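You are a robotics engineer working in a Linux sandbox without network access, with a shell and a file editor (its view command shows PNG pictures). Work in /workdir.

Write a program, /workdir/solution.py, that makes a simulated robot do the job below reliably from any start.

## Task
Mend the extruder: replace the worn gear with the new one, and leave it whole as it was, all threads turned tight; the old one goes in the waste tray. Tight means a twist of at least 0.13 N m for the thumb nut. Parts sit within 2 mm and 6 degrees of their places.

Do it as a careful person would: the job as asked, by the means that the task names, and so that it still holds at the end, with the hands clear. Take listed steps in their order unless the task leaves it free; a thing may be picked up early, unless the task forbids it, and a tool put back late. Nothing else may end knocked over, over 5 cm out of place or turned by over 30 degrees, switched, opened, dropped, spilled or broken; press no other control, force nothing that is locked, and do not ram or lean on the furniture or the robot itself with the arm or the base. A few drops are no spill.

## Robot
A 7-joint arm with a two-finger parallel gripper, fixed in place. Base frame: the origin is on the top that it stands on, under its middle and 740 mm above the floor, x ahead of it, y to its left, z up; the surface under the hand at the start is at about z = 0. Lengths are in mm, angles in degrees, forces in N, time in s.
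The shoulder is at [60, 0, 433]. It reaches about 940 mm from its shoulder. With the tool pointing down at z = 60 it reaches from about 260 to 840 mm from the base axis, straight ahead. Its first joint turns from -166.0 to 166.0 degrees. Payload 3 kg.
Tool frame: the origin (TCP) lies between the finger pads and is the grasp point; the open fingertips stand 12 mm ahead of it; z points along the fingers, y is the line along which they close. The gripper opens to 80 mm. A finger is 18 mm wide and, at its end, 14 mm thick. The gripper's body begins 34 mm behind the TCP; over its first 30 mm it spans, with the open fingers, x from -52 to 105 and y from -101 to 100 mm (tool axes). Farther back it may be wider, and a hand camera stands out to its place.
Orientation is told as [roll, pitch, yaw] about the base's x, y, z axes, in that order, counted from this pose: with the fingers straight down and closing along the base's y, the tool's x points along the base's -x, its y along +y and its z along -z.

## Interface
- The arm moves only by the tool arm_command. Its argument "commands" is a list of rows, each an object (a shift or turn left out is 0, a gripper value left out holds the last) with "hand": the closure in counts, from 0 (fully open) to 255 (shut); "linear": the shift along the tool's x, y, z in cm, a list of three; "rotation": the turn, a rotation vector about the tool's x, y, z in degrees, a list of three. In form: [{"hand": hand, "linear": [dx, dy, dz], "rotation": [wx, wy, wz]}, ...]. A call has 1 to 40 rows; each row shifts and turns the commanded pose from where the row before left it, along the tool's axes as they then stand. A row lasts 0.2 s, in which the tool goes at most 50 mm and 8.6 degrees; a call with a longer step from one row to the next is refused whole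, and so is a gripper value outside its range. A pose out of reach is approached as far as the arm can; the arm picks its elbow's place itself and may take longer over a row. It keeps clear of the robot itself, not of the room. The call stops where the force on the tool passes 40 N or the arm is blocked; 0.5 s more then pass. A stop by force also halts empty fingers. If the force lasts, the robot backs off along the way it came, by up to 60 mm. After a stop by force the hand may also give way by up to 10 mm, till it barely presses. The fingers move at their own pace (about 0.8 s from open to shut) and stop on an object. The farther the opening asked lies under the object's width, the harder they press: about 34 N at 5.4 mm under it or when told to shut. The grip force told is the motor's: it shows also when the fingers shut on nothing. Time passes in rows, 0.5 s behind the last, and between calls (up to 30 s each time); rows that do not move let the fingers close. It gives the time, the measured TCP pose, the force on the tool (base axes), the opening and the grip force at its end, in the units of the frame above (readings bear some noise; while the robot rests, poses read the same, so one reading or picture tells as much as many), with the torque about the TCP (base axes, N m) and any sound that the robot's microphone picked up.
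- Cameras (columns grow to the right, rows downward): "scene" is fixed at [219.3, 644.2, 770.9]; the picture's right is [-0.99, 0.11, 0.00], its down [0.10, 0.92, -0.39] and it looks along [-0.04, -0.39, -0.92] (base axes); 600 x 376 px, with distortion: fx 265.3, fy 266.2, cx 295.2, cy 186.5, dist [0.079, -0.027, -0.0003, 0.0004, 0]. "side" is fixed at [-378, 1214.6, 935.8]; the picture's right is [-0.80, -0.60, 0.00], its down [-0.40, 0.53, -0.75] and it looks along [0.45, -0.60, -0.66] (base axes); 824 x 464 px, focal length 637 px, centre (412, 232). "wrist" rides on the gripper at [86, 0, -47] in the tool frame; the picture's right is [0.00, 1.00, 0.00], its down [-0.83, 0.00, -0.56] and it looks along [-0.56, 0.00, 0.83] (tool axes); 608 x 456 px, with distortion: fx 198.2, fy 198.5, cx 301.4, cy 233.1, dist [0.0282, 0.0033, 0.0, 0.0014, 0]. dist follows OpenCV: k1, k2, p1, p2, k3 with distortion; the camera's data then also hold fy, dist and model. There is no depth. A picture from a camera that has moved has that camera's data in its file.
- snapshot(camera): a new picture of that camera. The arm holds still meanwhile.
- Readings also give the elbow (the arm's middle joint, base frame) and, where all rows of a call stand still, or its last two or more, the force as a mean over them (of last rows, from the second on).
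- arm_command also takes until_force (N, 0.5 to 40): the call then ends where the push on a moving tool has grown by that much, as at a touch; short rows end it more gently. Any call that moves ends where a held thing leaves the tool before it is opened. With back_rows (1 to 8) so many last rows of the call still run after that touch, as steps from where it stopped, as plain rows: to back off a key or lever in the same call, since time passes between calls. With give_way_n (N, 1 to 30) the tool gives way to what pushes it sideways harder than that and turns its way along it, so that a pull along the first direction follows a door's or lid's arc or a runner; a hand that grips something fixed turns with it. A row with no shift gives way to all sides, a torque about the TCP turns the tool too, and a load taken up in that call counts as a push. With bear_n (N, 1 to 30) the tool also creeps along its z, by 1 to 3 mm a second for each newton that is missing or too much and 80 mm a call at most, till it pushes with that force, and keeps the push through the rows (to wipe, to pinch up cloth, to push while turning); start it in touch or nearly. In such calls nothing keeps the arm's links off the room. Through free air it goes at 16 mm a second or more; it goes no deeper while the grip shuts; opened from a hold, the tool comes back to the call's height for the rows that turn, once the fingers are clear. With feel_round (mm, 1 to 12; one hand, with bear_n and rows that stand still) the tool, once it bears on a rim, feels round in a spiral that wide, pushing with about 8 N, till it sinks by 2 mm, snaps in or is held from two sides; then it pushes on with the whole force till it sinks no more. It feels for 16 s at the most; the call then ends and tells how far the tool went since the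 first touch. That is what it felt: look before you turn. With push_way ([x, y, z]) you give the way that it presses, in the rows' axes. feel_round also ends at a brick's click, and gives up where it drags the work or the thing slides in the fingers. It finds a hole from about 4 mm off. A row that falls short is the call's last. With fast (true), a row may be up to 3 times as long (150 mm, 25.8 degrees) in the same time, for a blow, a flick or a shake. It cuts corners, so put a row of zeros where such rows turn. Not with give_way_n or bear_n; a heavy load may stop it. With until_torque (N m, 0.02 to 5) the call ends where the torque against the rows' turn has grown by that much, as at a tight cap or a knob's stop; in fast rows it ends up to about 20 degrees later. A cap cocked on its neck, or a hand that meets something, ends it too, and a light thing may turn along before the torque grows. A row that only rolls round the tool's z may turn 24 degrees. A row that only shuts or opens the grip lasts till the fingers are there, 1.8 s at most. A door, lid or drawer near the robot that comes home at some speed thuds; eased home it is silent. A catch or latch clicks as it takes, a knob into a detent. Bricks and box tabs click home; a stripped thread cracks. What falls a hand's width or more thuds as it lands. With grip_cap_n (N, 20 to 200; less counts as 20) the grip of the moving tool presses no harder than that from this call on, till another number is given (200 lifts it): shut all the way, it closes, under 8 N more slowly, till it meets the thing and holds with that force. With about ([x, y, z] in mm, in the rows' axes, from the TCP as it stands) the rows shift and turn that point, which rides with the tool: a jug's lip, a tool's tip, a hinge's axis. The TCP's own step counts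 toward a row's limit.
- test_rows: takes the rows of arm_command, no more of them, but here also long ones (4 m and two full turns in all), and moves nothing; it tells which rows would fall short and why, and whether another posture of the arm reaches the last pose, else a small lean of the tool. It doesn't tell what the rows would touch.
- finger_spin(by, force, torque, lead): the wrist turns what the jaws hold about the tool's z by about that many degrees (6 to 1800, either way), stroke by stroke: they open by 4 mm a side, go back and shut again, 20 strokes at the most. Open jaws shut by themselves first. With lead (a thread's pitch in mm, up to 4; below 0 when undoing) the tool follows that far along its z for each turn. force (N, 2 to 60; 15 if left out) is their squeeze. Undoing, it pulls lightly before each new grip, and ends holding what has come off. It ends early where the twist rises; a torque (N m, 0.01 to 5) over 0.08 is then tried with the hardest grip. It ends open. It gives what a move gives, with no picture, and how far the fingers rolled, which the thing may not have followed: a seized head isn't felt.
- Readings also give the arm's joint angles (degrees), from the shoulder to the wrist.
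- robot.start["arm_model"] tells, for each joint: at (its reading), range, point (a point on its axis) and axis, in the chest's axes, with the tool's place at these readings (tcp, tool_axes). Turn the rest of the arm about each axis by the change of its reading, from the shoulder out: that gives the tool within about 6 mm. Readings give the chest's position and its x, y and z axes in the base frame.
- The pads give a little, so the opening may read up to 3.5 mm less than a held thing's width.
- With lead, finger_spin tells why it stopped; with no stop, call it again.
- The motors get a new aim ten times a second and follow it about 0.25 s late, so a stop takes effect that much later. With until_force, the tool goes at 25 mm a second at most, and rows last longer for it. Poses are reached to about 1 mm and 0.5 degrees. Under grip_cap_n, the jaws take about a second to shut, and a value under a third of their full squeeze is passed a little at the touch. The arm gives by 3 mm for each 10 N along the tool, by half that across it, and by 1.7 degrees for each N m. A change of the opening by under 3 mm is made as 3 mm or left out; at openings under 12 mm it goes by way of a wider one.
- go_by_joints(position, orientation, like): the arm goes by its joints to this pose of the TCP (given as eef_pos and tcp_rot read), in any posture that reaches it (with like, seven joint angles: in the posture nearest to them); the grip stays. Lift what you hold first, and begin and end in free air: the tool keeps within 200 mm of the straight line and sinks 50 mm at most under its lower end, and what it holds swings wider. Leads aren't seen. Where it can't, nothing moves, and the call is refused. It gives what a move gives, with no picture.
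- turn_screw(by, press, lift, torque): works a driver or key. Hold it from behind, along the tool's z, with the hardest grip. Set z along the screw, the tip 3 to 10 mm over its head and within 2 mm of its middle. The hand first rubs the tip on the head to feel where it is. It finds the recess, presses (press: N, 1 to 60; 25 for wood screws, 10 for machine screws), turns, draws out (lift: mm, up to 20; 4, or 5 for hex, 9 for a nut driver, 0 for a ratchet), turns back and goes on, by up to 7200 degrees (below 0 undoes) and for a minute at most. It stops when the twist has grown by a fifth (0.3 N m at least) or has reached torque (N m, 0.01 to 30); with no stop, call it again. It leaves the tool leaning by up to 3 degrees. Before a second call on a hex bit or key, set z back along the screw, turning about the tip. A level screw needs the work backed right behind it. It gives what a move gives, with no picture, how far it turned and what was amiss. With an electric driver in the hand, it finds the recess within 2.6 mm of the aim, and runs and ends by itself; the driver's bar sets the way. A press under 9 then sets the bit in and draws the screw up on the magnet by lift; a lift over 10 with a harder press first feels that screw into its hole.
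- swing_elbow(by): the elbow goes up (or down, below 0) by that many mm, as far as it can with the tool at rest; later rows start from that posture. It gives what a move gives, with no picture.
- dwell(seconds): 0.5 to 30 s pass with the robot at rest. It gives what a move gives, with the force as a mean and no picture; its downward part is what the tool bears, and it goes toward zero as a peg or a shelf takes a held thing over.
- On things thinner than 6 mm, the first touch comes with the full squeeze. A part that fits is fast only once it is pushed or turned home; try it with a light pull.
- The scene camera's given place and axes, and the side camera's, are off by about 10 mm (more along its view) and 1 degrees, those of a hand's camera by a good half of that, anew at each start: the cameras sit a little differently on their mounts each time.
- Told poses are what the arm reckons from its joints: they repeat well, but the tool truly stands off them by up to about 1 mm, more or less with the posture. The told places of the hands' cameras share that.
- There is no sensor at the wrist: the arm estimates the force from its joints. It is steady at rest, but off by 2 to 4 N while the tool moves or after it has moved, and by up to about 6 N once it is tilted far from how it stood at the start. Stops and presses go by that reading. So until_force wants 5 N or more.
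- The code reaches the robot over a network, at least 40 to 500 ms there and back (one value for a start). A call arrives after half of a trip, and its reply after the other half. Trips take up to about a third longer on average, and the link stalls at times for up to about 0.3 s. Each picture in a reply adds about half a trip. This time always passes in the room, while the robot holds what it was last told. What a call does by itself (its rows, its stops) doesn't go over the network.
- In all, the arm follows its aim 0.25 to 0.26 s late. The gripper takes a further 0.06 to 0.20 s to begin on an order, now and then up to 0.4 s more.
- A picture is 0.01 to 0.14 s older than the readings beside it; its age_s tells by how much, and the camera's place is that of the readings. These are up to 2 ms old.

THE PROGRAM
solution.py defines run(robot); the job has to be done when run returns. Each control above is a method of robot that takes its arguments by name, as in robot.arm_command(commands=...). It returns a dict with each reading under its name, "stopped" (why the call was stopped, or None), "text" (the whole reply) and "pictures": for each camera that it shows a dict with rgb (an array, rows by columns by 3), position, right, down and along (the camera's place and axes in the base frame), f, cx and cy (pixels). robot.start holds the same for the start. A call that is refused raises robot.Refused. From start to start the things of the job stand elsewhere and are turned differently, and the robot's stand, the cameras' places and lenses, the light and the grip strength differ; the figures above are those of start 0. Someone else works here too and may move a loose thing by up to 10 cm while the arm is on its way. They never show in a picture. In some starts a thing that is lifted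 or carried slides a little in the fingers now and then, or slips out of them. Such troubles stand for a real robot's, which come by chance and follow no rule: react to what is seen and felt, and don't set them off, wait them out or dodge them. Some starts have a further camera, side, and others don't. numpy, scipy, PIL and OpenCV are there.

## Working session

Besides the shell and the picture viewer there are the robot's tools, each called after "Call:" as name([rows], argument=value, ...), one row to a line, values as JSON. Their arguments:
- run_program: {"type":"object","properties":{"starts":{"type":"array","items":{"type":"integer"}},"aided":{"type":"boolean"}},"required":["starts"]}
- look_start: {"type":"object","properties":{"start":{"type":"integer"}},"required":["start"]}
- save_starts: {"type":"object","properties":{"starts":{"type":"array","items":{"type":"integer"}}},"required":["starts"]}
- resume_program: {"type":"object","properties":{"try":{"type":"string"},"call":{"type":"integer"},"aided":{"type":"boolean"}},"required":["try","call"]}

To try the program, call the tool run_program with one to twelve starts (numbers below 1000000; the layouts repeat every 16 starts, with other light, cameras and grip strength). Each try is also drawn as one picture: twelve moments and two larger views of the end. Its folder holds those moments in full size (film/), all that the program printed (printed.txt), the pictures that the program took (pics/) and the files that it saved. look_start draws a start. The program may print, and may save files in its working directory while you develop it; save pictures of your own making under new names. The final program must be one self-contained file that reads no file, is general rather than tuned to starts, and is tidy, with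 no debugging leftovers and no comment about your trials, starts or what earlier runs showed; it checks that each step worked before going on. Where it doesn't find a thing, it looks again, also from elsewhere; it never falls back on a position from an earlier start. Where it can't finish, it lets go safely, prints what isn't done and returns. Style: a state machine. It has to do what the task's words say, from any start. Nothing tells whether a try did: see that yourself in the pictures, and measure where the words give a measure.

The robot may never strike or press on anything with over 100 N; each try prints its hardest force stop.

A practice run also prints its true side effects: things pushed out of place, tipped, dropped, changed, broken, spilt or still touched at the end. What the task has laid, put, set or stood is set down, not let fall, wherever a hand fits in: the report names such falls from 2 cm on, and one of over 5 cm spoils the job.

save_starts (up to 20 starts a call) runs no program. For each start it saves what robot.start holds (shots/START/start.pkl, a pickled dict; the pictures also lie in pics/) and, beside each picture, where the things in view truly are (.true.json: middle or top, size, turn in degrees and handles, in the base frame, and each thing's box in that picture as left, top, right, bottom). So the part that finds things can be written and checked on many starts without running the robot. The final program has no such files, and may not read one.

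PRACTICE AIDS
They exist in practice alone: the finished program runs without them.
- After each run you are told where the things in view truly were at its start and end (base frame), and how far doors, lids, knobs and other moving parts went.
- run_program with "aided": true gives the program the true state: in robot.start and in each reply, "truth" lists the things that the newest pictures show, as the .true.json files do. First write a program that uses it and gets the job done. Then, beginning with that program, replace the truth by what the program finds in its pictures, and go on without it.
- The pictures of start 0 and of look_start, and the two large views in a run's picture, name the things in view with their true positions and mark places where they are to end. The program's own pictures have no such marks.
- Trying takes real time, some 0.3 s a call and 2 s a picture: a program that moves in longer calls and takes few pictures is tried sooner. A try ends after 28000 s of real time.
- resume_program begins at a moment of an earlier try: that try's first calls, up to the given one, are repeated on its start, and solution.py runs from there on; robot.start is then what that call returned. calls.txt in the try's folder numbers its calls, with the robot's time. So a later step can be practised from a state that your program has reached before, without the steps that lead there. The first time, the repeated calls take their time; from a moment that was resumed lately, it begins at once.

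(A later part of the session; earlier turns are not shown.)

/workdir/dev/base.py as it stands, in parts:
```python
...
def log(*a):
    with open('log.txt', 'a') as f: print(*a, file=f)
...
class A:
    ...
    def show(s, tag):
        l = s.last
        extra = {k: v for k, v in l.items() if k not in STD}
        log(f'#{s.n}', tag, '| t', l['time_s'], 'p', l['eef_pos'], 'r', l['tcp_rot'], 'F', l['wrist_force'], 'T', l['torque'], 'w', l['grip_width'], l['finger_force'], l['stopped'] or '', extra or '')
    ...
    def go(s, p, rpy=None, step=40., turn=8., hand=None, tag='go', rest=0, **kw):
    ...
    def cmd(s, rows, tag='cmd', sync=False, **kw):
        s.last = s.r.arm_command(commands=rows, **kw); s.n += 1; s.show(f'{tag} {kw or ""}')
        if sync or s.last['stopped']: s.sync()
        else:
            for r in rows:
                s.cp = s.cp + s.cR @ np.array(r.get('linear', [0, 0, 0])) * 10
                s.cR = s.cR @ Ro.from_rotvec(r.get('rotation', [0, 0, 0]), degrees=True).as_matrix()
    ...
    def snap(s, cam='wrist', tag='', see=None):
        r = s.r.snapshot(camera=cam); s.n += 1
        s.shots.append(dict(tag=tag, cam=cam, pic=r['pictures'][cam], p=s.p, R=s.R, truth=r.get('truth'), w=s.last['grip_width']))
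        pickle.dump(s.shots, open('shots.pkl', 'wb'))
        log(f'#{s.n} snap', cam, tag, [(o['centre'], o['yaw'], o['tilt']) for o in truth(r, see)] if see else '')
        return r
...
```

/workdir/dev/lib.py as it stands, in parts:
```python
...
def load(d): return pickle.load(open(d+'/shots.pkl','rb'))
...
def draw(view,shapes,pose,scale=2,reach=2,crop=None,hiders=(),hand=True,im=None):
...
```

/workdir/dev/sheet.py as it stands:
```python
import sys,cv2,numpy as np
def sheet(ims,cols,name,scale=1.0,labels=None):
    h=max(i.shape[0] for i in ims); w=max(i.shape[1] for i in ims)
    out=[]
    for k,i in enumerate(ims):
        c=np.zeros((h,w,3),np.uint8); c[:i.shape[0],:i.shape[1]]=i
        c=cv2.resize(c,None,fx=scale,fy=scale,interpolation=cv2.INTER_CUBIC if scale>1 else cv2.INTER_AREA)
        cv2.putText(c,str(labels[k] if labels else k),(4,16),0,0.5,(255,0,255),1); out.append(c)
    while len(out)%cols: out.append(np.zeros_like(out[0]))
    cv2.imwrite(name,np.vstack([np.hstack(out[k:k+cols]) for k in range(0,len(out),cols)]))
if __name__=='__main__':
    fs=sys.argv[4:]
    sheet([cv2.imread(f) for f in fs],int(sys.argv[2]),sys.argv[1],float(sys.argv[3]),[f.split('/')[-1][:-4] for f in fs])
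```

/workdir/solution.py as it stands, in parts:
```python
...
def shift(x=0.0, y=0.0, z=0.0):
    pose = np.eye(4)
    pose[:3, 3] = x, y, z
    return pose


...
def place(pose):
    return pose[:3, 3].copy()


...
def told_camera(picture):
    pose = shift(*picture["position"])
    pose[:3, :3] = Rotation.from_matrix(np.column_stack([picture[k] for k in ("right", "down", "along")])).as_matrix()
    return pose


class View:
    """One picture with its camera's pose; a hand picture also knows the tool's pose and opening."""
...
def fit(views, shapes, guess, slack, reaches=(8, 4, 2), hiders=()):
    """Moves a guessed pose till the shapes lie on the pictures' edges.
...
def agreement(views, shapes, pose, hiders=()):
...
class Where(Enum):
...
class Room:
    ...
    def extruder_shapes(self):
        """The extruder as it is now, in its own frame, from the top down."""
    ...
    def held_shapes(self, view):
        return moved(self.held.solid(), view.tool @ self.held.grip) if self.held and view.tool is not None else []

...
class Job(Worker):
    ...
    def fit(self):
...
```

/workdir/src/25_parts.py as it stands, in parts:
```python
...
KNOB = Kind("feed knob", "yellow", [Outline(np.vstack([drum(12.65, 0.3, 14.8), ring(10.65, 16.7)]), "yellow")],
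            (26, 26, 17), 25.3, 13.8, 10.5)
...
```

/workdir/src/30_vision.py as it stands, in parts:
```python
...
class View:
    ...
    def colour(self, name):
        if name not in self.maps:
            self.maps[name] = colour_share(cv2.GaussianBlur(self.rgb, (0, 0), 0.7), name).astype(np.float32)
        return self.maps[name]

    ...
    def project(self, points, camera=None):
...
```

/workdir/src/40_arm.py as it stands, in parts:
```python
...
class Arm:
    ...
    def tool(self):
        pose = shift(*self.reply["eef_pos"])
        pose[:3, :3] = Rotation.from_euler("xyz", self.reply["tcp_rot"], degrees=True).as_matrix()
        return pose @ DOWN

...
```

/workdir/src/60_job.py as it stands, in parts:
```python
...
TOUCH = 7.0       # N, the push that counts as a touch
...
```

Call:
run_program(starts=[1,2,3,4,5,6], aided=true)

```text
start 1: the program ran to its end; ended at 1114 s after 268 calls; force stops 0; side effects: none; picture: runs/013_start1/film.png
truly, at the start (base frame, mm): new gear middle [306.0, 122.0, 11.0], turned 108.0 degrees; gear cover middle [501.0, 170.0, 91.0], turned -135.0 degrees; thumb nut middle [548.0, 217.0, 102.0], turned -135.0 degrees; thumb nut middle [455.0, 124.0, 102.0], turned -135.0 degrees; feed knob middle [490.0, 159.0, 105.0], turned -135.0 degrees; worn gear middle [514.0, 183.0, 75.0], turned -128.0 degrees; scrap top [699.0, 326.0, 4.0], turned -135.0 degrees; geared extruder middle [498.0, 174.0, 53.0], turned -135.0 degrees
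truly, at the end (base frame, mm): new gear middle [513.0, 183.0, 75.0], turned 97.0 degrees; gear cover middle [500.0, 170.0, 91.0], turned -135.0 degrees; thumb nut middle [547.0, 217.0, 102.0], turned 0.0 degrees; thumb nut middle [453.0, 124.0, 102.0], turned 8.0 degrees; feed knob middle [489.0, 159.0, 105.0], turned -135.0 degrees; worn gear middle [699.0, 327.0, 15.0], turned -128.0 degrees; scrap top [699.0, 326.0, 4.0], turned -135.0 degrees; geared extruder middle [497.0, 174.0, 53.0], turned -135.0 degrees; leaflet middle [611.0, -65.0, 133.0], turned -138.0 degrees; waste tray middle [699.0, 326.0, 13.0], turned -135.0 degrees
FIT: the new gear did not go on
FIT: the new gear did not go on
FIT: the new gear did not go on
The extruder is mended.

start 2: the program ran to its end; ended at 507 s after 85 calls; force stops 0; side effects: ex cover is still touched; picture: runs/013_start2/film.png
truly, at the start (base frame, mm): new gear middle [-1.0, 390.0, 11.0], turned 79.0 degrees; gear cover middle [184.0, 525.0, 91.0], turned -90.0 degrees; thumb nut middle [184.0, 591.0, 102.0], turned -90.0 degrees; thumb nut middle [184.0, 459.0, 102.0], turned -90.0 degrees; feed knob middle [184.0, 509.0, 105.0], turned -90.0 degrees; worn gear middle [184.0, 543.0, 75.0], turned -83.0 degrees; scrap top [214.0, 775.0, 4.0], turned -90.0 degrees; geared extruder middle [179.0, 525.0, 53.0], turned -90.0 degrees; leaflet middle [385.0, 415.0, 133.0], turned -87.0 degrees
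truly, at the end (base frame, mm): new gear middle [-1.0, 390.0, 11.0], turned 79.0 degrees; gear cover middle [184.0, 524.0, 140.0], turned -90.0 degrees; thumb nut middle [-11.0, 685.0, 7.0], turned 87.0 degrees; thumb nut middle [-12.0, 604.0, 7.0], turned 89.0 degrees; feed knob middle [-12.0, 525.0, 9.0], turned -90.0 degrees; worn gear middle [184.0, 543.0, 75.0], turned -82.0 degrees; scrap top [214.0, 775.0, 4.0], turned -90.0 degrees; geared extruder middle [179.0, 525.0, 53.0], turned -90.0 degrees; leaflet middle [385.0, 415.0, 133.0], turned -87.0 degrees; waste tray middle [214.0, 775.0, 13.0], turned -90.0 degrees
PARK: there is no free place for the gear cover
PARK: there is no free place for the gear cover
PARK: there is no free place for the gear cover
PARK: there is no free place for the gear cover
PARK: there is no free place for the gear cover
PARK: there is no free place for the gear cover
PARK: there is no free place for the gear cover
Not done

start 3: the program ran to its end; ended at 168 s after 97 calls; force stops 0; side effects: none; picture: runs/013_start3/film.png
truly, at the start (base frame, mm): new gear middle [138.0, 349.0, 11.0], turned -145.0 degrees; gear cover middle [134.0, 525.0, 91.0], turned -90.0 degrees; thumb nut middle [134.0, 591.0, 102.0], turned -90.0 degrees; thumb nut middle [134.0, 459.0, 102.0], turned -90.0 degrees; feed knob middle [134.0, 509.0, 105.0], turned -90.0 degrees; worn gear middle [134.0, 543.0, 75.0], turned -83.0 degrees; scrap top [164.0, 775.0, 4.0], turned -90.0 degrees; geared extruder middle [129.0, 525.0, 53.0], turned -90.0 degrees
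truly, at the end (base frame, mm): new gear middle [138.0, 349.0, 11.0], turned -145.0 degrees; gear cover middle [134.0, 525.0, 91.0], turned -90.0 degrees; thumb nut middle [134.0, 591.0, 102.0], turned -90.0 degrees; thumb nut middle [134.0, 459.0, 102.0], turned -90.0 degrees; feed knob middle [134.0, 509.0, 105.0], turned -90.0 degrees; worn gear middle [134.0, 543.0, 75.0], turned -83.0 degrees; scrap top [164.0, 775.0, 4.0], turned -90.0 degrees; geared extruder middle [129.0, 525.0, 53.0], turned -90.0 degrees; leaflet middle [380.0, 569.0, 133.0], turned -92.0 degrees; waste tray middle [164.0, 775.0, 13.0], turned -90.0 degrees
SURVEY: the pictures of the extruder do not agree
SURVEY: the pictures of the extruder do not agree
SURVEY: the pictures of the extruder do not agree
SURVEY: the pictures of the extruder do not agree
SURVEY: the pictures of the extruder do not agree
SURVEY: the pictures of the extruder do not agree
SURVEY: the pictures of the extruder do not agree
Not done

start 4: the program ran to its end; ended at 665 s after 180 calls; force stops 0; side effects: none; picture: runs/013_start4/film.png
truly, at the start (base frame, mm): new gear middle [327.0, 309.0, 11.0], turned -64.0 degrees; gear cover middle [284.0, 525.0, 91.0], turned -90.0 degrees; thumb nut middle [284.0, 591.0, 102.0], turned -90.0 degrees; thumb nut middle [284.0, 459.0, 102.0], turned -90.0 degrees; feed knob middle [284.0, 509.0, 105.0], turned -90.0 degrees; worn gear middle [284.0, 543.0, 75.0], turned -82.0 degrees; scrap top [314.0, 775.0, 4.0], turned -90.0 degrees; geared extruder middle [279.0, 525.0, 53.0], turned -90.0 degrees; leaflet middle [505.0, 408.0, 133.0], turned -89.0 degrees
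truly, at the end (base frame, mm): new gear middle [284.0, 543.0, 75.0], turned -7.0 degrees; gear cover middle [283.0, 525.0, 91.0], turned -90.0 degrees; thumb nut middle [88.0, 445.0, 7.0], turned 89.0 degrees; thumb nut middle [179.0, 535.0, 7.0], turned 67.0 degrees; feed knob middle [89.0, 525.0, 9.0], turned -90.0 degrees; worn gear middle [303.0, 752.0, 15.0], turned -82.0 degrees; scrap top [314.0, 775.0, 4.0], turned -90.0 degrees; geared extruder middle [278.0, 525.0, 53.0], turned -90.0 degrees; leaflet middle [505.0, 408.0, 133.0], turned -89.0 degrees; waste tray middle [314.0, 775.0, 13.0], turned -90.0 degrees
PARK: the gear cover slipped out of the fingers
FIT: the new gear did not go on
FIT: the gear cover slipped out of the fingers
FIT: the gear cover did not go on
FIT: the thumb nut slipped out of the fingers
PICK_UP: there is no room for the hand at the thumb nut
PICK_UP: there is no room for the hand at the thumb nut
Not done

start 5: the program ran to its end; ended at 1083 s after 253 calls; force stops 0; side effects: none; picture: runs/013_start5/film.png
truly, at the start (base frame, mm): new gear middle [285.0, 88.0, 11.0], turned 94.0 degrees; gear cover middle [466.0, 206.0, 91.0], turned -135.0 degrees; thumb nut middle [513.0, 252.0, 102.0], turned -135.0 degrees; thumb nut middle [419.0, 159.0, 102.0], turned -135.0 degrees; feed knob middle [455.0, 194.0, 105.0], turned -135.0 degrees; worn gear middle [479.0, 219.0, 75.0], turned -128.0 degrees; scrap top [664.0, 361.0, 4.0], turned -135.0 degrees; geared extruder middle [462.0, 209.0, 53.0], turned -135.0 degrees; leaflet middle [704.0, 62.0, 133.0], turned -136.0 degrees; waste tray middle [664.0, 361.0, 13.0], turned -135.0 degrees
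truly, at the end (base frame, mm): new gear middle [477.0, 220.0, 75.0], turned 143.0 degrees; gear cover middle [464.0, 207.0, 91.0], turned -135.0 degrees; thumb nut middle [510.0, 254.0, 102.0], turned 5.0 degrees; thumb nut middle [418.0, 159.0, 102.0], turned 6.0 degrees; feed knob middle [453.0, 195.0, 105.0], turned -135.0 degrees; worn gear middle [664.0, 361.0, 15.0], turned -127.0 degrees; scrap top [664.0, 361.0, 4.0], turned -135.0 degrees; geared extruder middle [461.0, 210.0, 53.0], turned -134.0 degrees; leaflet middle [704.0, 62.0, 133.0], turned -136.0 degrees; waste tray middle [664.0, 361.0, 13.0], turned -135.0 degrees
FIT: the new gear did not go on
The extruder is mended.

start 6: the program ran to its end; ended at 704 s after 196 calls; force stops 0; side effects: ex nut1 is still touched; picture: runs/013_start6/film.png
truly, at the start (base frame, mm): new gear middle [241.0, 253.0, 11.0], turned -33.0 degrees; gear cover middle [284.0, 475.0, 91.0], turned -90.0 degrees; thumb nut middle [284.0, 541.0, 102.0], turned -90.0 degrees; thumb nut middle [284.0, 409.0, 102.0], turned -90.0 degrees; feed knob middle [284.0, 459.0, 105.0], turned -90.0 degrees; worn gear middle [284.0, 493.0, 75.0], turned -82.0 degrees; scrap top [314.0, 725.0, 4.0], turned -90.0 degrees; geared extruder middle [279.0, 475.0, 53.0], turned -90.0 degrees; waste tray middle [314.0, 725.0, 13.0], turned -90.0 degrees; leaflet middle [523.0, 380.0, 133.0], turned -104.0 degrees
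truly, at the end (base frame, mm): new gear middle [283.0, 493.0, 75.0], turned -112.0 degrees; gear cover middle [283.0, 475.0, 91.0], turned -90.0 degrees; thumb nut middle [89.0, 393.0, 7.0], turned 89.0 degrees; thumb nut middle [283.0, 405.0, 143.0], turned 84.0 degrees; feed knob middle [89.0, 474.0, 9.0], turned -90.0 degrees; worn gear middle [314.0, 725.0, 15.0], turned -82.0 degrees; scrap top [314.0, 725.0, 4.0], turned -90.0 degrees; geared extruder middle [278.0, 475.0, 53.0], turned -90.0 degrees; leaflet middle [523.0, 380.0, 133.0], turned -104.0 degrees; waste tray middle [314.0, 725.0, 13.0], turned -90.0 degrees
FIT: the new gear did not go on
FIT: the new gear did not go on
FIT: the new gear did not go on
FIT: the new gear did not go on
FIT: the new gear did not go on
FIT: the new gear did not go on
FIT: the thumb nut did not go on
Not done
```

```bash
cd /workdir; cat > dev/cut.sh <<'E'
#!/bin/bash
# dev/cut.sh run from to : compact log lines between call numbers
awk -v a=$2 -v b=$3 '/^#/{n=substr($1,2)+0} n>=a && n<=b' /workdir/runs/$1/log.txt | grep -v '^#[0-9]* look *$' | sed -e 's/ Tz [-0-9.]*//' -e 's/STOP the force on the tool changed.\{0,28\}/TOUCH/' -e 's/  */ /g' | cut -c1-${4:-200}
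E
chmod +x dev/cut.sh; grep -n -B4 -A3 'slipped' runs/013_start4/log.txt | cut -c1-250
```

```text
126-#84 look 
127-    held gear cover [ 0.46  0.25 13.64] lean [ 0.12 -0.21] yaw 180.0 0.86
128-== PARK gear cover
129-#85 arm 13 t486 p 140.5 687.9 148.7 r 0.1 0.4 89.8 F 1.6 -1.1 0.5 Tz -0.12 w 0.0 28.9 STOP stopped in row 8: the held thing left the tool; the commande {'heard': 'thud'} cover[(168,657,5,-90,0)]
130:!! the gear cover slipped out of the fingers
131-== RECOVER gear cover
132-#86 arm 3 t488 p 140.4 688.0 149.1 r 0.1 0.2 89.8 F 0.6 -0.9 0.8 Tz -0.18 w 45.2 0.1   
133-== CHOOSE gear cover
--
223-    held gear cover [-1.    0.3  13.86] lean [-0.04  0.29] yaw -0.2 0.86
224-== CHOOSE gear cover
225-== FIT gear cover
226-#144 arm 8 t596 p 167.8 657.0 150.4 r 0.0 -0.1 -89.9 F 0.3 -1.6 -1.7 Tz -0.21 w 0.0 28.8 STOP stopped in row 7: the held thing left the tool; the commande {'heard': 'thud'} cover[(167,659,11,-89,0)]
227:!! the gear cover slipped out of the fingers
228-== RECOVER gear cover
229-#145 arm 3 t598 p 167.8 657.1 150.2 r 0.0 -0.1 -89.9 F 0.2 -1.6 -1.7 Tz -0.2 w 44.8 0.0   cover[(167,659,5,-89,0)]
230-== CHOOSE gear cover
--
285-== CHOOSE thumb nut
286-== FIT thumb nut
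287-#177 arm 8 t660 p 88.7 605.0 149.9 r 0.0 -0.1 90.0 F 1.2 0.0 -1.0 Tz -0.23 w 21.1 37.1   nut[(89,604,143,85,0)]
288-#178 arm 12 t662 p 215.3 510.1 149.8 r 0.1 -0.2 90.0 F -0.1 -1.0 -0.7 Tz -0.09 w 0.0 25.8 STOP stopped in row 6: the held thing left the tool; the commande {'heard': 'thud'} nut[(179,535,7,67,1)]
289:!! the thumb nut slipped out of the fingers
290-== RECOVER thumb nut
291-#179 arm 3 t664 p 215.5 510.0 149.6 r 0.0 -0.1 90.0 F 0.2 -0.9 -0.9 Tz -0.09 w 44.8 0.1   nut[(179,535,7,67,0)]
292-== CHOOSE thumb nut
```

```bash
cd /workdir; for s in 1 4 5 6; do echo start $s; grep -e '^    held' -e '^    grip' -e '^rise' -e '^!!' runs/013_start$s/log.txt | grep -v worn | sed -e 's/  */ /g' -e 's/thumb //; s/feed //; s/gear cover/cover/; s/lean //; s/yaw //' | tr '\n' ';' | sed 's/; grip/\n grip/g'; echo; done
```

```text
start 1
 grip knob [ 0.52 0. 14.42] [0.1 0.2] -179.8 1; held knob [ 0.92 0.17 14.22] [ 0.47 -0.49] -179.8 0.75; held knob [ 0.8 0.19 14.32] [ 0.06 -0.39] -179.8 0.86; held nut [-3.46 -0.03 15.85] [-0.51 -1.22] 104.0 0.75; held nut [-3.4 0.11 15.81] [-0.63 -0.9 ] 180.0 0.74; held nut [-2.85 0.02 15.93] [-0.63 -1.16] 104.9 0.75; held nut [-2.6 0.05 15.81] [ 0.32 -0.9 ] -180.0 0.69
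 grip cover [ 0.32 0. 13.32] [-0.3 -0. ] -179.7 1; held cover [-0.33 0.09 13.61] [-0.23 -0.13] -179.7 0.84; held cover [-0.63 0.09 13.61] [-0.28 -0.09] -179.7 0.94
 grip new gear [ 0.47 0. 24. ] [ 0.3 -0.1] 2.7 1; held new gear [ 2.09 -1.08 30.74] [-6.9 24.59] 2.5 0.53; held new gear [-0.04 0.04 24.46] [-0.22 3.17] 1.9 0.89; held new gear [ 0.04 0.12 24.49] [0.66 2.97] 2.1 0.84;rise 25.4;!! the new gear did not go on; held new gear [-0.01 0.02 24.45] [-0.34 3.18] 1.8 0.9; held new gear [ 0.17 0.07 24.4 ] [0.33 3.2 ] 1.9 0.84;rise 25.5;!! the new gear did not go on; held new gear [ 0.1 0.03 24.43] [-0.34 3.49] 1.7 0.89; held new gear [ 0.32 0.15 24.43] [0.59 3.94] 1.9 0.84;rise 25.3;!! the new gear did not go on; held new gear [ 0.46 0.02 24.34] [-0.35 4.45] 1.5 0.89; held new gear [ 0.56 0.11 24.28] [0.48 4.18] 1.6 0.83;rise 0.2
 grip cover [-0.93 0. 14. ] [0.1 0.1] 0.2 1; held cover [-1.06 0.11 13.91] [-0. 0.25] 0.2 0.91; held cover [-0.91 0.11 13.92] [0.76 0.2 ] 0.1 0.84; held cover [-0.35 0.12 13.96] [0.36 0.1 ] 0.1 0.86;rise 0.0
 grip nut [ 0.23 0. 14.1 ] [-0.3 -0.1] -179.9 1; held nut [ 4.73 0.08 12.17] [-0.55 -5.31] -179.9 0.55; held nut [-2.35 -0.04 15.12] [-0.57 -1.44] -179.9 0.85; held nut [-2.06 0.03 15.01] [-0.3 -1.23] -179.9 0.71;rise 5.6
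 grip nut [-0.61 0. 13.8 ] [ 0.1 -0.4] -179.3 1; held nut [-0.87 0.13 14.3 ] [ 0.05 -3.3 ] -179.3 0.5; held nut [-3.28 0.04 15.29] [-0.05 -1.37] -179.3 0.93; held nut [-2.96 0.19 15.16] [ 0.2 -1.3] -179.3 0.8;rise 5.9
 grip knob [-0.67 0. 13.5 ] [-0.3 -0.4] 179.9 1; held knob [-0.12 -1.78 15.2 ] [-1.7 6.83] 179.9 0.63; held knob [-1.4 0. 13.95] [-1.08 -3.19] 179.8 0.89; held knob [-1.11 -0.02 13.83] [-0.24 -2.48] 179.9 0.78;rise -0.2;
start 4
 grip knob [-0.21 0. 14.13] [ 0.1 -0.2] -179.7 1; held knob [-1.19 0.08 14.82] [-1.01 -2.75] -179.8 0.95; held knob [-0.66 0.29 14.7 ] [ 0.18 -0.58] -179.7 0.93; held nut [-3.6 0.12 15.27] [-0.96 -0.28] 59.9 0.8; held nut [-3.13 0.38 14.86] [-0.45 -0.29] 180.0 0.86; held nut [-4.28 0.35 16.09] [ 0.05 -0.39] 70.8 0.8; held nut [-3.3 0.32 15.76] [ 0.12 -0.76] 180.0 0.78
 grip cover [ 0.45 0. 13.34] [0. 0.] 179.9 1; held cover [ 0.46 0.25 13.64] [ 0.12 -0.21] 180.0 0.86;!! the cover slipped out of the fingers
 grip new gear [-0.05 0. 24.9 ] [-0.2 -0.2] 55.5 1; held new gear [ 1.27 0.1 25.29] [-0.32 3.81] 55.3 0.94; held new gear [-0.53 0.19 25.52] [0.48 1.45] 55.7 0.91; held new gear [ 0.15 0.11 25.32] [0.23 2.49] 55.3 0.89;rise 25.9;!! the new gear did not go on; held new gear [-0.52 0.24 25.47] [0.57 1.19] 55.8 0.91; held new gear [ 0.21 0.07 25.26] [0.07 2.45] 55.1 0.88;rise 0.1
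 grip cover [-0.03 0. 13.6 ] [-0. 0.1] -0.1 1; held cover [-1. 0.3 13.86] [-0.04 0.29] -0.2 0.86;!! the cover slipped out of the fingers
 grip cover [ 0.09 0. 13.6 ] [ 0.1 -0.2] 0.1 1; held cover [-0.96 0.32 13.76] [0.11 0.03] 0.1 0.86; held cover [ 0.23 0.26 13.71] [ 0.59 -0.17] -0.0 0.84; held cover [ 0.47 0.23 13.73] [-0.32 -0.17] 0.1 0.82;rise 4.2;!! the cover did not go on; held cover [ 0.22 0.25 13.71] [ 0.4 -0.18] -0.0 0.85; held cover [ 0.48 0.24 13.75] [-0.24 -0.2 ] 0.1 0.83;rise 0.1
 grip nut [ 0.06 0. 14. ] [-0. 0.1] 179.7 1; held nut [ 4.02 0.12 12.64] [-0.67 -4.26] 179.7 0.69;!! the nut slipped out of the fingers;!! there is no room for the hand at the nut;!! there is no room for the hand at the nut;
start 5
 grip knob [ 0.07 0. 13.85] [-0.1 -0.2] 179.6 1; held knob [-0.77 -0.13 14.37] [-1.09 -1.92] 179.6 1.0; held knob [-0.03 -1.16 15.11] [-3.91 5.37] 179.7 0.67; held nut [-3.34 0.25 15.09] [ 0.46 -0.59] 93.9 0.98; held nut [-3.86 0.17 15.42] [-0.52 -0.84] 180.0 0.94; held nut [-2.87 0.18 14.83] [ 0.32 -0.2 ] 94.6 0.9; held nut [-3.42 0.19 15.15] [-0.32 -0.98] 180.0 0.94
 grip cover [ 0.26 0. 13.6 ] [ 0.1 -0.2] -180.0 1; held cover [ 0.34 -0.05 14.05] [-0.02 -0.37] -179.9 0.84; held cover [-0.59 0. 14.25] [-0.18 -0.3 ] -179.9 0.88
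 grip new gear [-0.11 0. 24.5 ] [ 0.1 -0.1] -176.4 1; held new gear [ 0.47 -0.07 24.74] [-0.38 3.82] -176.7 0.93; held new gear [-0.65 -0.21 25. ] [-1.2 3.47] -177.0 0.9; held new gear [-0.51 -0.19 25.01] [-0.54 3.4 ] -176.9 0.89;rise 25.2;!! the new gear did not go on; held new gear [-0.51 -0.21 24.92] [-1.08 3.91] -177.0 0.9; held new gear [-0.27 -0.19 24.85] [-0.24 3.94] -176.7 0.88;rise -0.3
 grip cover [-0.15 0. 13.5 ] [0.3 0.3] -179.9 1; held cover [-0.63 -0.02 13.69] [0.17 0.28] -179.9 0.89; held cover [ 0.03 -0.03 13.69] [-0.3 0.15] -179.9 0.82; held cover [ 0.35 -0.03 13.62] [0.4 0.14] -179.9 0.83;rise 0.2
 grip nut [-0.23 0. 13.6 ] [-0.1 -0.1] -179.9 1; held nut [ 3.53 -0.07 12. ] [ 0.43 -3.52] -179.9 0.76; held nut [-3.38 0.14 15.67] [-0.7 -0.77] -179.9 0.94; held nut [-3.16 0. 15.49] [-1.03 -1.28] -179.9 0.86;rise 6.0
 grip nut [ 0.11 0. 13.8 ] [-0.1 0. ] 179.7 1; held nut [ 3.73 -0.11 11.79] [ 0.2 -3.54] 179.7 0.61; held nut [-3.45 0.16 15.56] [-0.66 -1.35] 179.7 0.96; held nut [-2.63 0.04 15.2 ] [-0.55 -0.5 ] 179.7 0.9;rise 5.6
 grip knob [ 0.23 0. 13.5 ] [-0.2 0.4] 179.7 1; held knob [-0.39 -1.46 15.55] [-4.48 8.46] -180.0 0.72; held knob [-0.93 -0.51 15.48] [-2.66 6.31] 179.8 0.61; held knob [-0.13 -1.32 15.16] [-3.86 7.4 ] 179.9 0.76;rise -0.5;
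start 6
 grip knob [ 0.01 0. 13.84] [ 0.1 -0.3] -179.9 1; held knob [-0.58 -0.11 14.31] [-0.52 -1.39] -179.9 0.83; held knob [-0.79 -0.25 16. ] [-0.04 5.87] -179.9 0.67; held nut [-3.3 -0.29 14.85] [-0.53 -1.14] 60.1 0.77; held nut [-2.93 -0.4 14.67] [-0.98 -0.52] 180.0 0.74; held nut [-2.99 -0.57 15.46] [-1.52 -0.87] 60.2 0.68; held nut [-2.42 -0.18 15.02] [-0.38 -1.06] 180.0 0.66
 grip cover [ 0.16 0. 13.38] [-0.5 0.1] -180.0 1; held cover [-0.31 -0.22 13.56] [-0.57 0.04] -180.0 0.86; held cover [-0.87 -0.23 13.61] [-0.56 0.1 ] -179.9 0.84
 grip new gear [ 0.47 0. 24.5 ] [-0.3 -0.2] -18.9 1; held new gear [ 0.07 -0.23 24.96] [-0.82 2.69] -18.4 0.84; held new gear [-0.08 -0.31 24.32] [-0.18 2.4 ] -18.9 0.92; held new gear [ 0.02 -0.2 24.34] [0.2 2.57] -18.5 0.9;rise 25.9;!! the new gear did not go on; held new gear [-0.1 -0.27 24.43] [-0.05 2.54] -18.7 0.92; held new gear [ 0.08 -0.2 24.34] [0.1 2.89] -18.4 0.9;rise 25.8;!! the new gear did not go on; held new gear [-0.05 -0.28 24.29] [-0.01 2.37] -18.6 0.92; held new gear [ 0.02 -0.2 24.37] [0.02 2.77] -18.3 0.9;rise 25.6;!! the new gear did not go on; held new gear [-0.02 -0.25 24.36] [0.08 2.66] -18.5 0.93; held new gear [ 0.1 -0.21 24.36] [-0.14 2.91] -18.3 0.91;rise 25.9;!! the new gear did not go on; held new gear [-0.05 -0.27 24.37] [-0.02 2.57] -18.4 0.93; held new gear [ 0.28 -0.22 24.26] [-0.12 3. ] -18.2 0.89;rise 25.3;!! the new gear did not go on; held new gear [ 0.12 -0.25 24.36] [0.1 3.09] -18.2 0.92; held new gear [ 0.17 -0.2 24.31] [0.05 2.87] -18.0 0.9;rise 25.2;!! the new gear did not go on; held new gear [ 0.04 -0.22 24.36] [0.18 2.85] -18.1 0.93; held new gear [ 0.27 -0.17 24.3 ] [0.16 3.33] -17.9 0.9;rise -0.3
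 grip cover [ 0.21 0. 13.7 ] [0. 0.] -179.8 1; held cover [ 0.07 -0.19 13.92] [0.03 0.05] -179.8 0.85; held cover [ 0.4 -0.18 14.01] [-0.29 -0.04] -179.8 0.79; held cover [ 0.47 -0.06 13.71] [0.82 0.19] -179.9 0.87;rise -0.3
 grip nut [-0.37 0. 14.1 ] [-0.1 0.5] 179.8 1; held nut [ 2.26 -0.04 13.47] [ 0.15 -5.25] 179.8 0.59; held nut [-2.74 -0.3 15.29] [-0.16 -1.31] 179.8 0.79; held nut [-2.71 -0.34 15.32] [ 0.12 -0.71] 179.8 0.75;rise 11.2;!! the nut did not go on;
```

```bash
cd /workdir; grep -n '^== FIT' runs/013_start6/log.txt | head -20 | tr '\n' ' '; tail -32 runs/013_start6/log.txt | sed -e 's/ Tz [-0-9.]*//' -e 's/STOP the force on the tool changed.\{0,28\}/TOUCH/' -e 's/  */ /g' | cut -c1-200; echo; dev/cut.sh 013_start6 108 126
```

```text
180:== FIT new gear 196:== FIT new gear 210:== FIT new gear 224:== FIT new gear 238:== FIT new gear 252:== FIT new gear 266:== FIT new gear 291:== FIT gear cover 319:== FIT thumb nut #179 arm 21 7.0 t671 p 283.1 475.7 100.0 r 0.1 0.0 90.0 F -3.4 0.3 2.2 w 35.0 40.1 STOP stopped in row 19: the force on the tool changed by as much cover[(283,475,91,-90,0)]
rise -0.3
#180 arm 3 t673 p 283.1 475.6 100.0 r 0.1 0.0 90.0 F -3.3 0.1 1.8 w 57.1 0.1 
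#181 arm 5 t675 p 283.3 475.4 149.9 r 0.1 0.0 90.0 F -1.9 1.3 1.3 w 57.1 0.1 
== CHOOSE gear cover
== PICK_UP thumb nut
#182 arm 11 t678 p 87.6 554.5 150.5 r 0.0 0.1 90.4 F -2.2 0.8 2.6 w 43.9 0.0 
#183 arm 7 15 t683 p 88.4 554.3 58.2 r 0.0 0.1 90.4 F -0.7 0.0 1.5 w 43.9 0.1 
#184 look 
 spot thumb nut [ 88.22 553.99 0. ] -89.8 0.93
#185 arm 11 10 t686 p 88.4 554.3 18.9 r 0.0 0.1 90.4 F -1.8 0.9 0.8 w 43.9 0.0 
#186 arm 5 10 t688 p 88.5 554.4 14.2 r 0.0 0.1 90.4 F -1.5 1.5 1.0 w 43.9 0.0 
#187 arm 3 t690 p 88.3 553.5 14.1 r 0.1 -0.5 90.4 F -1.9 0.7 0.7 w 20.9 40.0 nut[(88,554,7,83,0)]
 grip thumb nut [-0.37 0. 14.1 ] lean [-0.1 0.5] yaw 179.8 1
#188 look 
 held thumb nut [ 2.26 -0.04 13.47] lean [ 0.15 -5.25] yaw 179.8 0.59
== CHOOSE thumb nut
== FIT thumb nut
#189 arm 8 t692 p 87.9 554.5 149.5 r 0.1 -0.5 90.3 F -3.7 0.9 0.9 w 20.9 40.3 nut[(88,554,142,83,0)]
#190 arm 12 t696 p 283.4 408.3 151.0 r -0.2 -0.3 90.5 F -2.7 0.3 0.3 w 20.9 40.1 nut[(283,408,144,84,0)]
#191 look 
 track [283.11 471.71 -0.27] -89.8 0.69
 held thumb nut [-2.74 -0.3 15.29] lean [-0.16 -1.31] yaw 179.8 0.79
#192 arm 8 10 t698 p 283.9 405.2 129.0 r 0.1 -0.6 90.4 F -2.1 1.0 2.2 w 20.9 39.6 nut[(284,405,122,84,0)]
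#193 arm 5 10 t700 p 283.7 405.2 124.4 r 0.1 -0.6 90.5 F -2.9 -0.3 1.3 w 20.9 39.8 nut[(284,405,117,84,0)]
#194 look 
 held thumb nut [-2.71 -0.34 15.32] lean [ 0.12 -0.71] yaw 179.8 0.75
#195 arm 16 7.0 t702 p 283.5 406.1 120.5 r 0.2 -0.6 90.5 F -2.3 3.2 0.8 w 20.9 40.9 STOP stopped in row 6: the force on the tool changed by as much a nut[(284,406,114,84,0)]
rise 11.2
#196 arm 4 t704 p 283.4 405.1 149.6 r 0.1 -0.6 90.5 F -2.8 0.3 2.7 w 20.9 40.0 nut[(283,405,143,84,0)]
!! the thumb nut did not go on
== GIVE_UP thumb nut

#108 arm 18 7.0 t542 p 314.1 724.5 28.3 r 0.1 0.0 90.5 F -1.4 0.3 2.4 w 24.7 40.4 STOP stopped in row 9: the force on the tool changed by as much a worn[(314,725,15,-82,0)]
#109 arm 3 t543 p 314.2 724.6 28.2 r 0.0 0.0 90.5 F -1.3 0.2 2.1 w 35.8 0.1 
#110 arm 6 t545 p 313.7 724.9 100.2 r 0.1 0.0 90.5 F -1.9 1.1 1.2 w 35.8 0.0 
== CHOOSE worn gear
== PICK_UP new gear
#112 arm 5 t548 p 314.4 725.2 149.7 r 0.0 0.0 90.5 F -2.2 1.6 2.6 w 35.8 0.0 
#113 arm 19 t552 p 239.4 253.2 151.0 r 0.0 -0.2 165.1 F -3.5 1.2 2.3 w 47.8 0.0 
#114 arm 6 15 t557 p 242.3 252.9 69.7 r 0.3 0.2 165.1 F -1.9 0.2 2.4 w 47.8 0.0 
 spot new gear [241.12 252.81 0. ] 146.6 0.82
#116 arm 12 10 t560 p 241.7 252.7 30.5 r -0.4 0.0 165.5 F -2.1 0.6 2.5 w 47.8 0.0 
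#117 arm 5 10 t562 p 240.6 253.0 24.5 r 0.3 0.2 165.5 F -1.9 1.5 -0.3 w 47.8 0.1 
#118 arm 3 t564 p 240.6 253.0 24.5 r 0.3 0.2 165.5 F -2.0 1.6 -0.3 w 24.7 40.0 
 grip new gear [ 0.47 0. 24.5 ] lean [-0.3 -0.2] yaw -18.9 1
 held new gear [ 0.07 -0.23 24.96] lean [-0.82 2.69] yaw -18.4 0.84
== CHOOSE new gear
== FIT new gear
#120 arm 8 t567 p 241.6 253.4 150.0 r 0.3 0.1 165.1 F -1.1 1.6 0.6 w 24.7 39.9 new[(241,253,137,-34,0)]
#121 arm 13 t570 p 282.5 493.2 150.0 r 0.3 0.3 87.2 F -1.6 0.7 1.1 w 24.7 40.3 new[(283,493,137,-112,0)]
 track [283.33 475.12 0.11] -89.7 0.6
 held new gear [-0.08 -0.31 24.32] lean [-0.18 2.4 ] yaw -18.9 0.92
#123 arm 8 10 t573 p 283.3 493.6 124.7 r 0.3 0.3 86.7 F -2.5 0.8 0.2 w 24.7 40.1 new[(283,494,111,-112,0)]
#124 arm 4 10 t575 p 283.7 493.6 120.2 r 0.3 -0.3 86.7 F -1.6 0.6 1.7 w 24.5 39.6 new[(283,494,107,-112,0)]
 held new gear [ 0.02 -0.2 24.34] lean [0.2 2.57] yaw -18.5 0.9
#126 arm 27 7.0 t577 p 283.8 493.4 114.5 r 0.3 -0.3 86.7 F -1.0 0.3 1.6 w 24.5 39.7 STOP stopped in row 6: the force on the tool changed by as much a new[(284,494,101,-112,0)]
rise 25.9
```

```bash
cd /workdir; cat >> dev/lib.py <<'E'
def note(*a): pass
def shots(run):
    out={}
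    with open(f'/workdir/runs/{run}/shots.bin','rb') as f:
        while True:
            try: x=pickle.load(f)
            except EOFError: break
            out[x['n']]=x
    return out
def sview(x):
    pic=dict(x['pic']); pic['rgb']=cv2.imdecode(pic['rgb'],1)
    return View(pic,x['tool']@x['mount'],x['tool'],x['w']) if x['cam']=='wrist' else View(pic,told_camera(pic))
def sroom(x):
    r=Room(); st=x['room']; r.extruder,r.leaflet,r.tray=st['extruder'],st['leaflet'],st['tray']
    for p,(w,pose,grip,rise) in zip(r.parts,st['parts']): p.where,p.pose,p.grip,p.rise=Where[w],pose,grip,rise
    return r
def tr(x,name): return [o for o in x['truth'] or [] if o['name']==name]
def toview(x,mount=np.eye(4)):
    T=shift(*x['p']); T[:3,:3]=x['R']
    return View(x['pic'],told_camera(x['pic'])@mount,T,x['w'])
E
python3 - <<'E'
import sys; sys.path.insert(0,'dev')
from lib import *
S=shots('013_start6'); x=S[191]; v=sview(x); r=sroom(x)
sh=r.extruder_shapes(); hid=r.held_shapes(v)
p,a=fit([v],sh,r.extruder,(4,4,.5,0,0,2),hiders=hid)
print(place(r.extruder),agreement([v],sh,r.extruder,hid),place(p),a)
sheet([draw(v,sh,q,2,hiders=hid)[130:760,330:880] for q in (r.extruder,p)],2,'v/a.png')
E
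cat > dev/e11.py <<'E'
def run(robot):
    a = A(robot)
    a.show('start')
    a.cmd([{'linear':[0,0,0]}]*3, bear_n=10, feel_round=2, sync=True); log(a.last['text'][:600])
    a.snap(see='new gear')
    a.cmd([{'linear':[0,0,0]}]*3)
    a.go(a.p+[0,0,40],step=5)
E
cat dev/base.py dev/e11.py > solution.py
```

```text
[283.36 474.74   0.08] 0.6755555555555556 [283.11 471.7   -0.23] 0.6929824561403509
```

View /workdir/v/a.png

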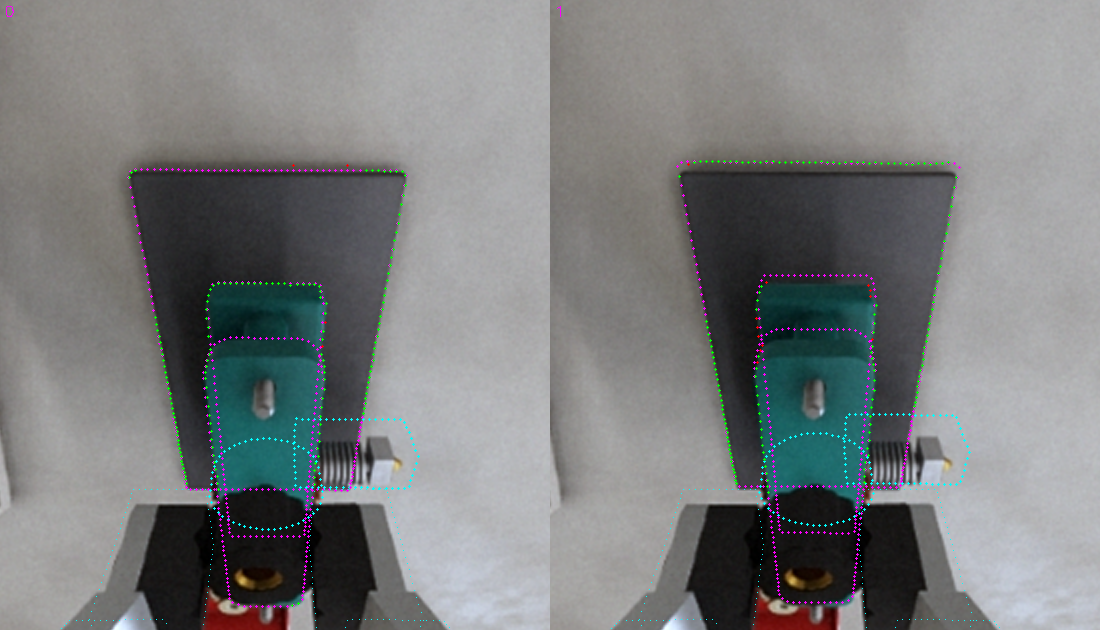

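Call:
resume_program(try="013_start6", call=126, aided=true)

```text
start 6: the program ran to its end; ended at 586 s after 4 calls; force stops 0; side effects: ex gear is still touched; picture: runs/014_start6/film.png
truly, at the start (base frame, mm): new gear middle [241.0, 253.0, 11.0], turned -33.0 degrees; gear cover middle [284.0, 475.0, 91.0], turned -90.0 degrees; thumb nut middle [284.0, 541.0, 102.0], turned -90.0 degrees; thumb nut middle [284.0, 409.0, 102.0], turned -90.0 degrees; feed knob middle [284.0, 459.0, 105.0], turned -90.0 degrees; worn gear middle [284.0, 493.0, 75.0], turned -82.0 degrees; scrap top [314.0, 725.0, 4.0], turned -90.0 degrees; geared extruder middle [279.0, 475.0, 53.0], turned -90.0 degrees; waste tray middle [314.0, 725.0, 13.0], turned -90.0 degrees; leaflet middle [523.0, 380.0, 133.0], turned -104.0 degrees
truly, at the end (base frame, mm): new gear middle [284.0, 493.0, 115.0], turned -112.0 degrees; gear cover middle [88.0, 694.0, 5.0], turned -90.0 degrees; thumb nut middle [89.0, 393.0, 7.0], turned 89.0 degrees; thumb nut middle [88.0, 554.0, 7.0], turned 84.0 degrees; feed knob middle [89.0, 474.0, 9.0], turned -90.0 degrees; worn gear middle [314.0, 725.0, 15.0], turned -82.0 degrees; scrap top [314.0, 725.0, 4.0], turned -90.0 degrees; geared extruder middle [278.0, 475.0, 53.0], turned -90.0 degrees; leaflet middle [523.0, 380.0, 133.0], turned -104.0 degrees; waste tray middle [314.0, 725.0, 13.0], turned -90.0 degrees
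```

```bash
cd /workdir; cut -c1-700 runs/014_start6/log.txt; grep calibrated runs/013_start3/log.txt | head -2; grep -h calibrated runs/013_start*/log.txt | sort -u -k2,2 | head -12
```

```text
#0 start | t 577.2 p [283.8, 493.3, 114.5] r [0.3, -0.3, 86.7] F [-1.0, 0.3, 1.6] T [0.04, -0.12, 0.21] w 24.5 39.7 stopped in row 6: the force on the tool changed by as much as was asked; the commanded pose now lies on the row's line, as far along as the tool got {'stopped in row 6': "the force on the tool changed by as much as was asked; the commanded pose now lies on the row's line, as far along as the tool got", 'arm_model': {'at': [72.13, 1.65, 1.25, 127.02, -0.06, 51.32, 73.39], 'range': [[-164.0, 164.0], [-99.0, 99.0], [-164.0, 164.0], [6.0, 174.0], [-164.0, 164.0], [-33.0, 179.0], [-209.0, 119.0]], 'point': [[60.0, 0.0, 0.0], [60.0, 0.0, 0.0], [62.8, 8.7, 315.9], [86.4, 87.7, 313.5],
#1 cmd {'bear_n': 10, 'feel_round': 2} | t 581.2 p [283.7, 493.0, 88.2] r [0.2, 0.0, 86.7] F [-1.5, 0.4, 2.4] T [-0.06, -0.26, 0.2] w 24.5 40.0 stopped in row 3: it sank and bears again, or is held from two sides; the commanded pose is now the measured one {'mean force': [-2.43, -0.99, 5.6], 'the tool went since the first touch': [-0.4, -0.3, -26.2], 'stopped in row 3': 'it sank and bears again, or is held from two sides; the commanded pose is now the measured one'}
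time_s: 581.2
eef_pos: [283.7, 493.0, 88.2]
tcp_rot: [0.2, 0.0, 86.7]
wrist_force: [-1.5, 0.4, 2.4]
mean force: [-2.43, -0.99, 5.6]
torque: [-0.06, -0.26, 0.2]
grip_width: 24.5
finger_force: 40.0
joint angles: [47.9, 38.8, 14.5, 123.8, -26.2, 20.3, -2.6]
elbow: [219.0, 207.2, 629.0]
joints allow a turn about the tool's z of: [180.0, -230.0]
the tool went since the first touch: [-0.4, -0.3, -26.2]
chest position: [-0.1, 0.1, 432.9]
chest axes: [[1.0, 0.0, 0.0], [0.0, 1.0, 0.0], [0.0, 0.0, 1.0]]
stopped in row 3: it sank and bears again, or is held from two sides; the commanded pose is now the m
#2 snap wrist  [([284.0, 493.0, 75.0], -112.0, 0)]
#3 cmd  | t 582.9 p [283.6, 493.0, 88.2] r [0.2, -0.1, 86.7] F [-1.4, 0.6, 1.8] T [-0.06, -0.26, 0.22] w 24.5 39.9  {'mean force': [-1.42, 0.59, 1.74]}
#4 go [283.6 493.  128.2] None  | t 585.5 p [283.6, 492.9, 128.0] r [0.2, 0.0, 86.7] F [-1.7, 0.0, 1.8] T [0.07, -0.22, 0.03] w 24.5 39.6  
    calibrated [146.36 512.8    0.  ] -90.0 [0.86, 0.86, 0.87, 0.13, 0.37, 0.34]
    calibrated [146.75 512.23   0.  ] -90.0 [0.86, 0.86, 0.87, 0.13, 0.37, 0.35]
    calibrated [146.11 512.72   0.  ] -90.1 [0.86, 0.86, 0.88, 0.12, 0.37, 0.37]
    calibrated [146.15 512.65   0.  ] -90.1 [0.86, 0.85, 0.88, 0.12, 0.36, 0.36]
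    calibrated [146.28 512.64   0.  ] -90.3 [0.85, 0.86, 0.88, 0.12, 0.37, 0.35]
    calibrated [146.36 512.8    0.  ] -90.0 [0.86, 0.86, 0.87, 0.13, 0.37, 0.34]
    calibrated [146.4  512.17   0.  ] -89.9 [0.85, 0.86, 0.89, 0.12, 0.38, 0.36]
    calibrated [146.56 512.17   0.  ] -90.2 [0.85, 0.86, 0.89, 0.12, 0.38, 0.37]
    calibrated [146.75 512.23   0.  ] -90.0 [0.86, 0.86, 0.87, 0.13, 0.37, 0.35]
    calibrated [184.25 524.81   0.  ] -90.1 [0.86, 0.86, 0.86, 0.74, 0.87, 0.85]
    calibrated [283.89 525.33   0.  ] -90.0 [0.85, 0.86, 0.86, 0.7, 0.78, 0.77]
    calibrated [283.98 475.03   0.  ] -89.8 [0.83, 0.86, 0.88, 0.72, 0.77, 0.76]
    calibrated [466.37 205.33   0.  ] -135.0 [0.85, 0.87, 0.87, 0.71, 0.84, 0.82]
    calibrated [501.48 170.49   0.  ] -135.1 [0.83, 0.84, 0.94, 0.79, 0.81, 0.9]
```

```bash
cd /workdir; cat > dev/t11.py <<'E'
from lib import *
ims=[];lab=[]
for run,names in (('013_start5',('feed knob',)),('013_start1',('feed knob','worn gear')),('013_start6',('worn gear','thumb nut')),('013_start4',('worn gear',))):
    S=shots(run); cnt={}
    for n,x in S.items():
        r=sroom(x); h=r.held
        if not h or h.kind.name not in names: continue
        cnt[h.kind.name]=cnt.get(h.kind.name,0)+1
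        if cnt[h.kind.name] not in ((2,3,4) if h.kind is KNOB else (1,2,5)): continue
        v=sview(x); c=v.project(place(v.tool@h.grip)+[0,0,8]).astype(int)
        sl=(slice(c[1]-65,c[1]+65),slice(c[0]-65,c[0]+65))
        ims+=[np.clip(v.rgb[sl][...,::-1]*200,0,255).astype(np.uint8),np.dstack([(v.colour(h.kind.colour)[sl]*255).astype(np.uint8)]*3)]; lab+=[f'{run[-2:]} {n}','']
sheet(ims,10,'v/a.png',1.05,lab)
E
python3 dev/t11.py
```

```text
(no output)
```

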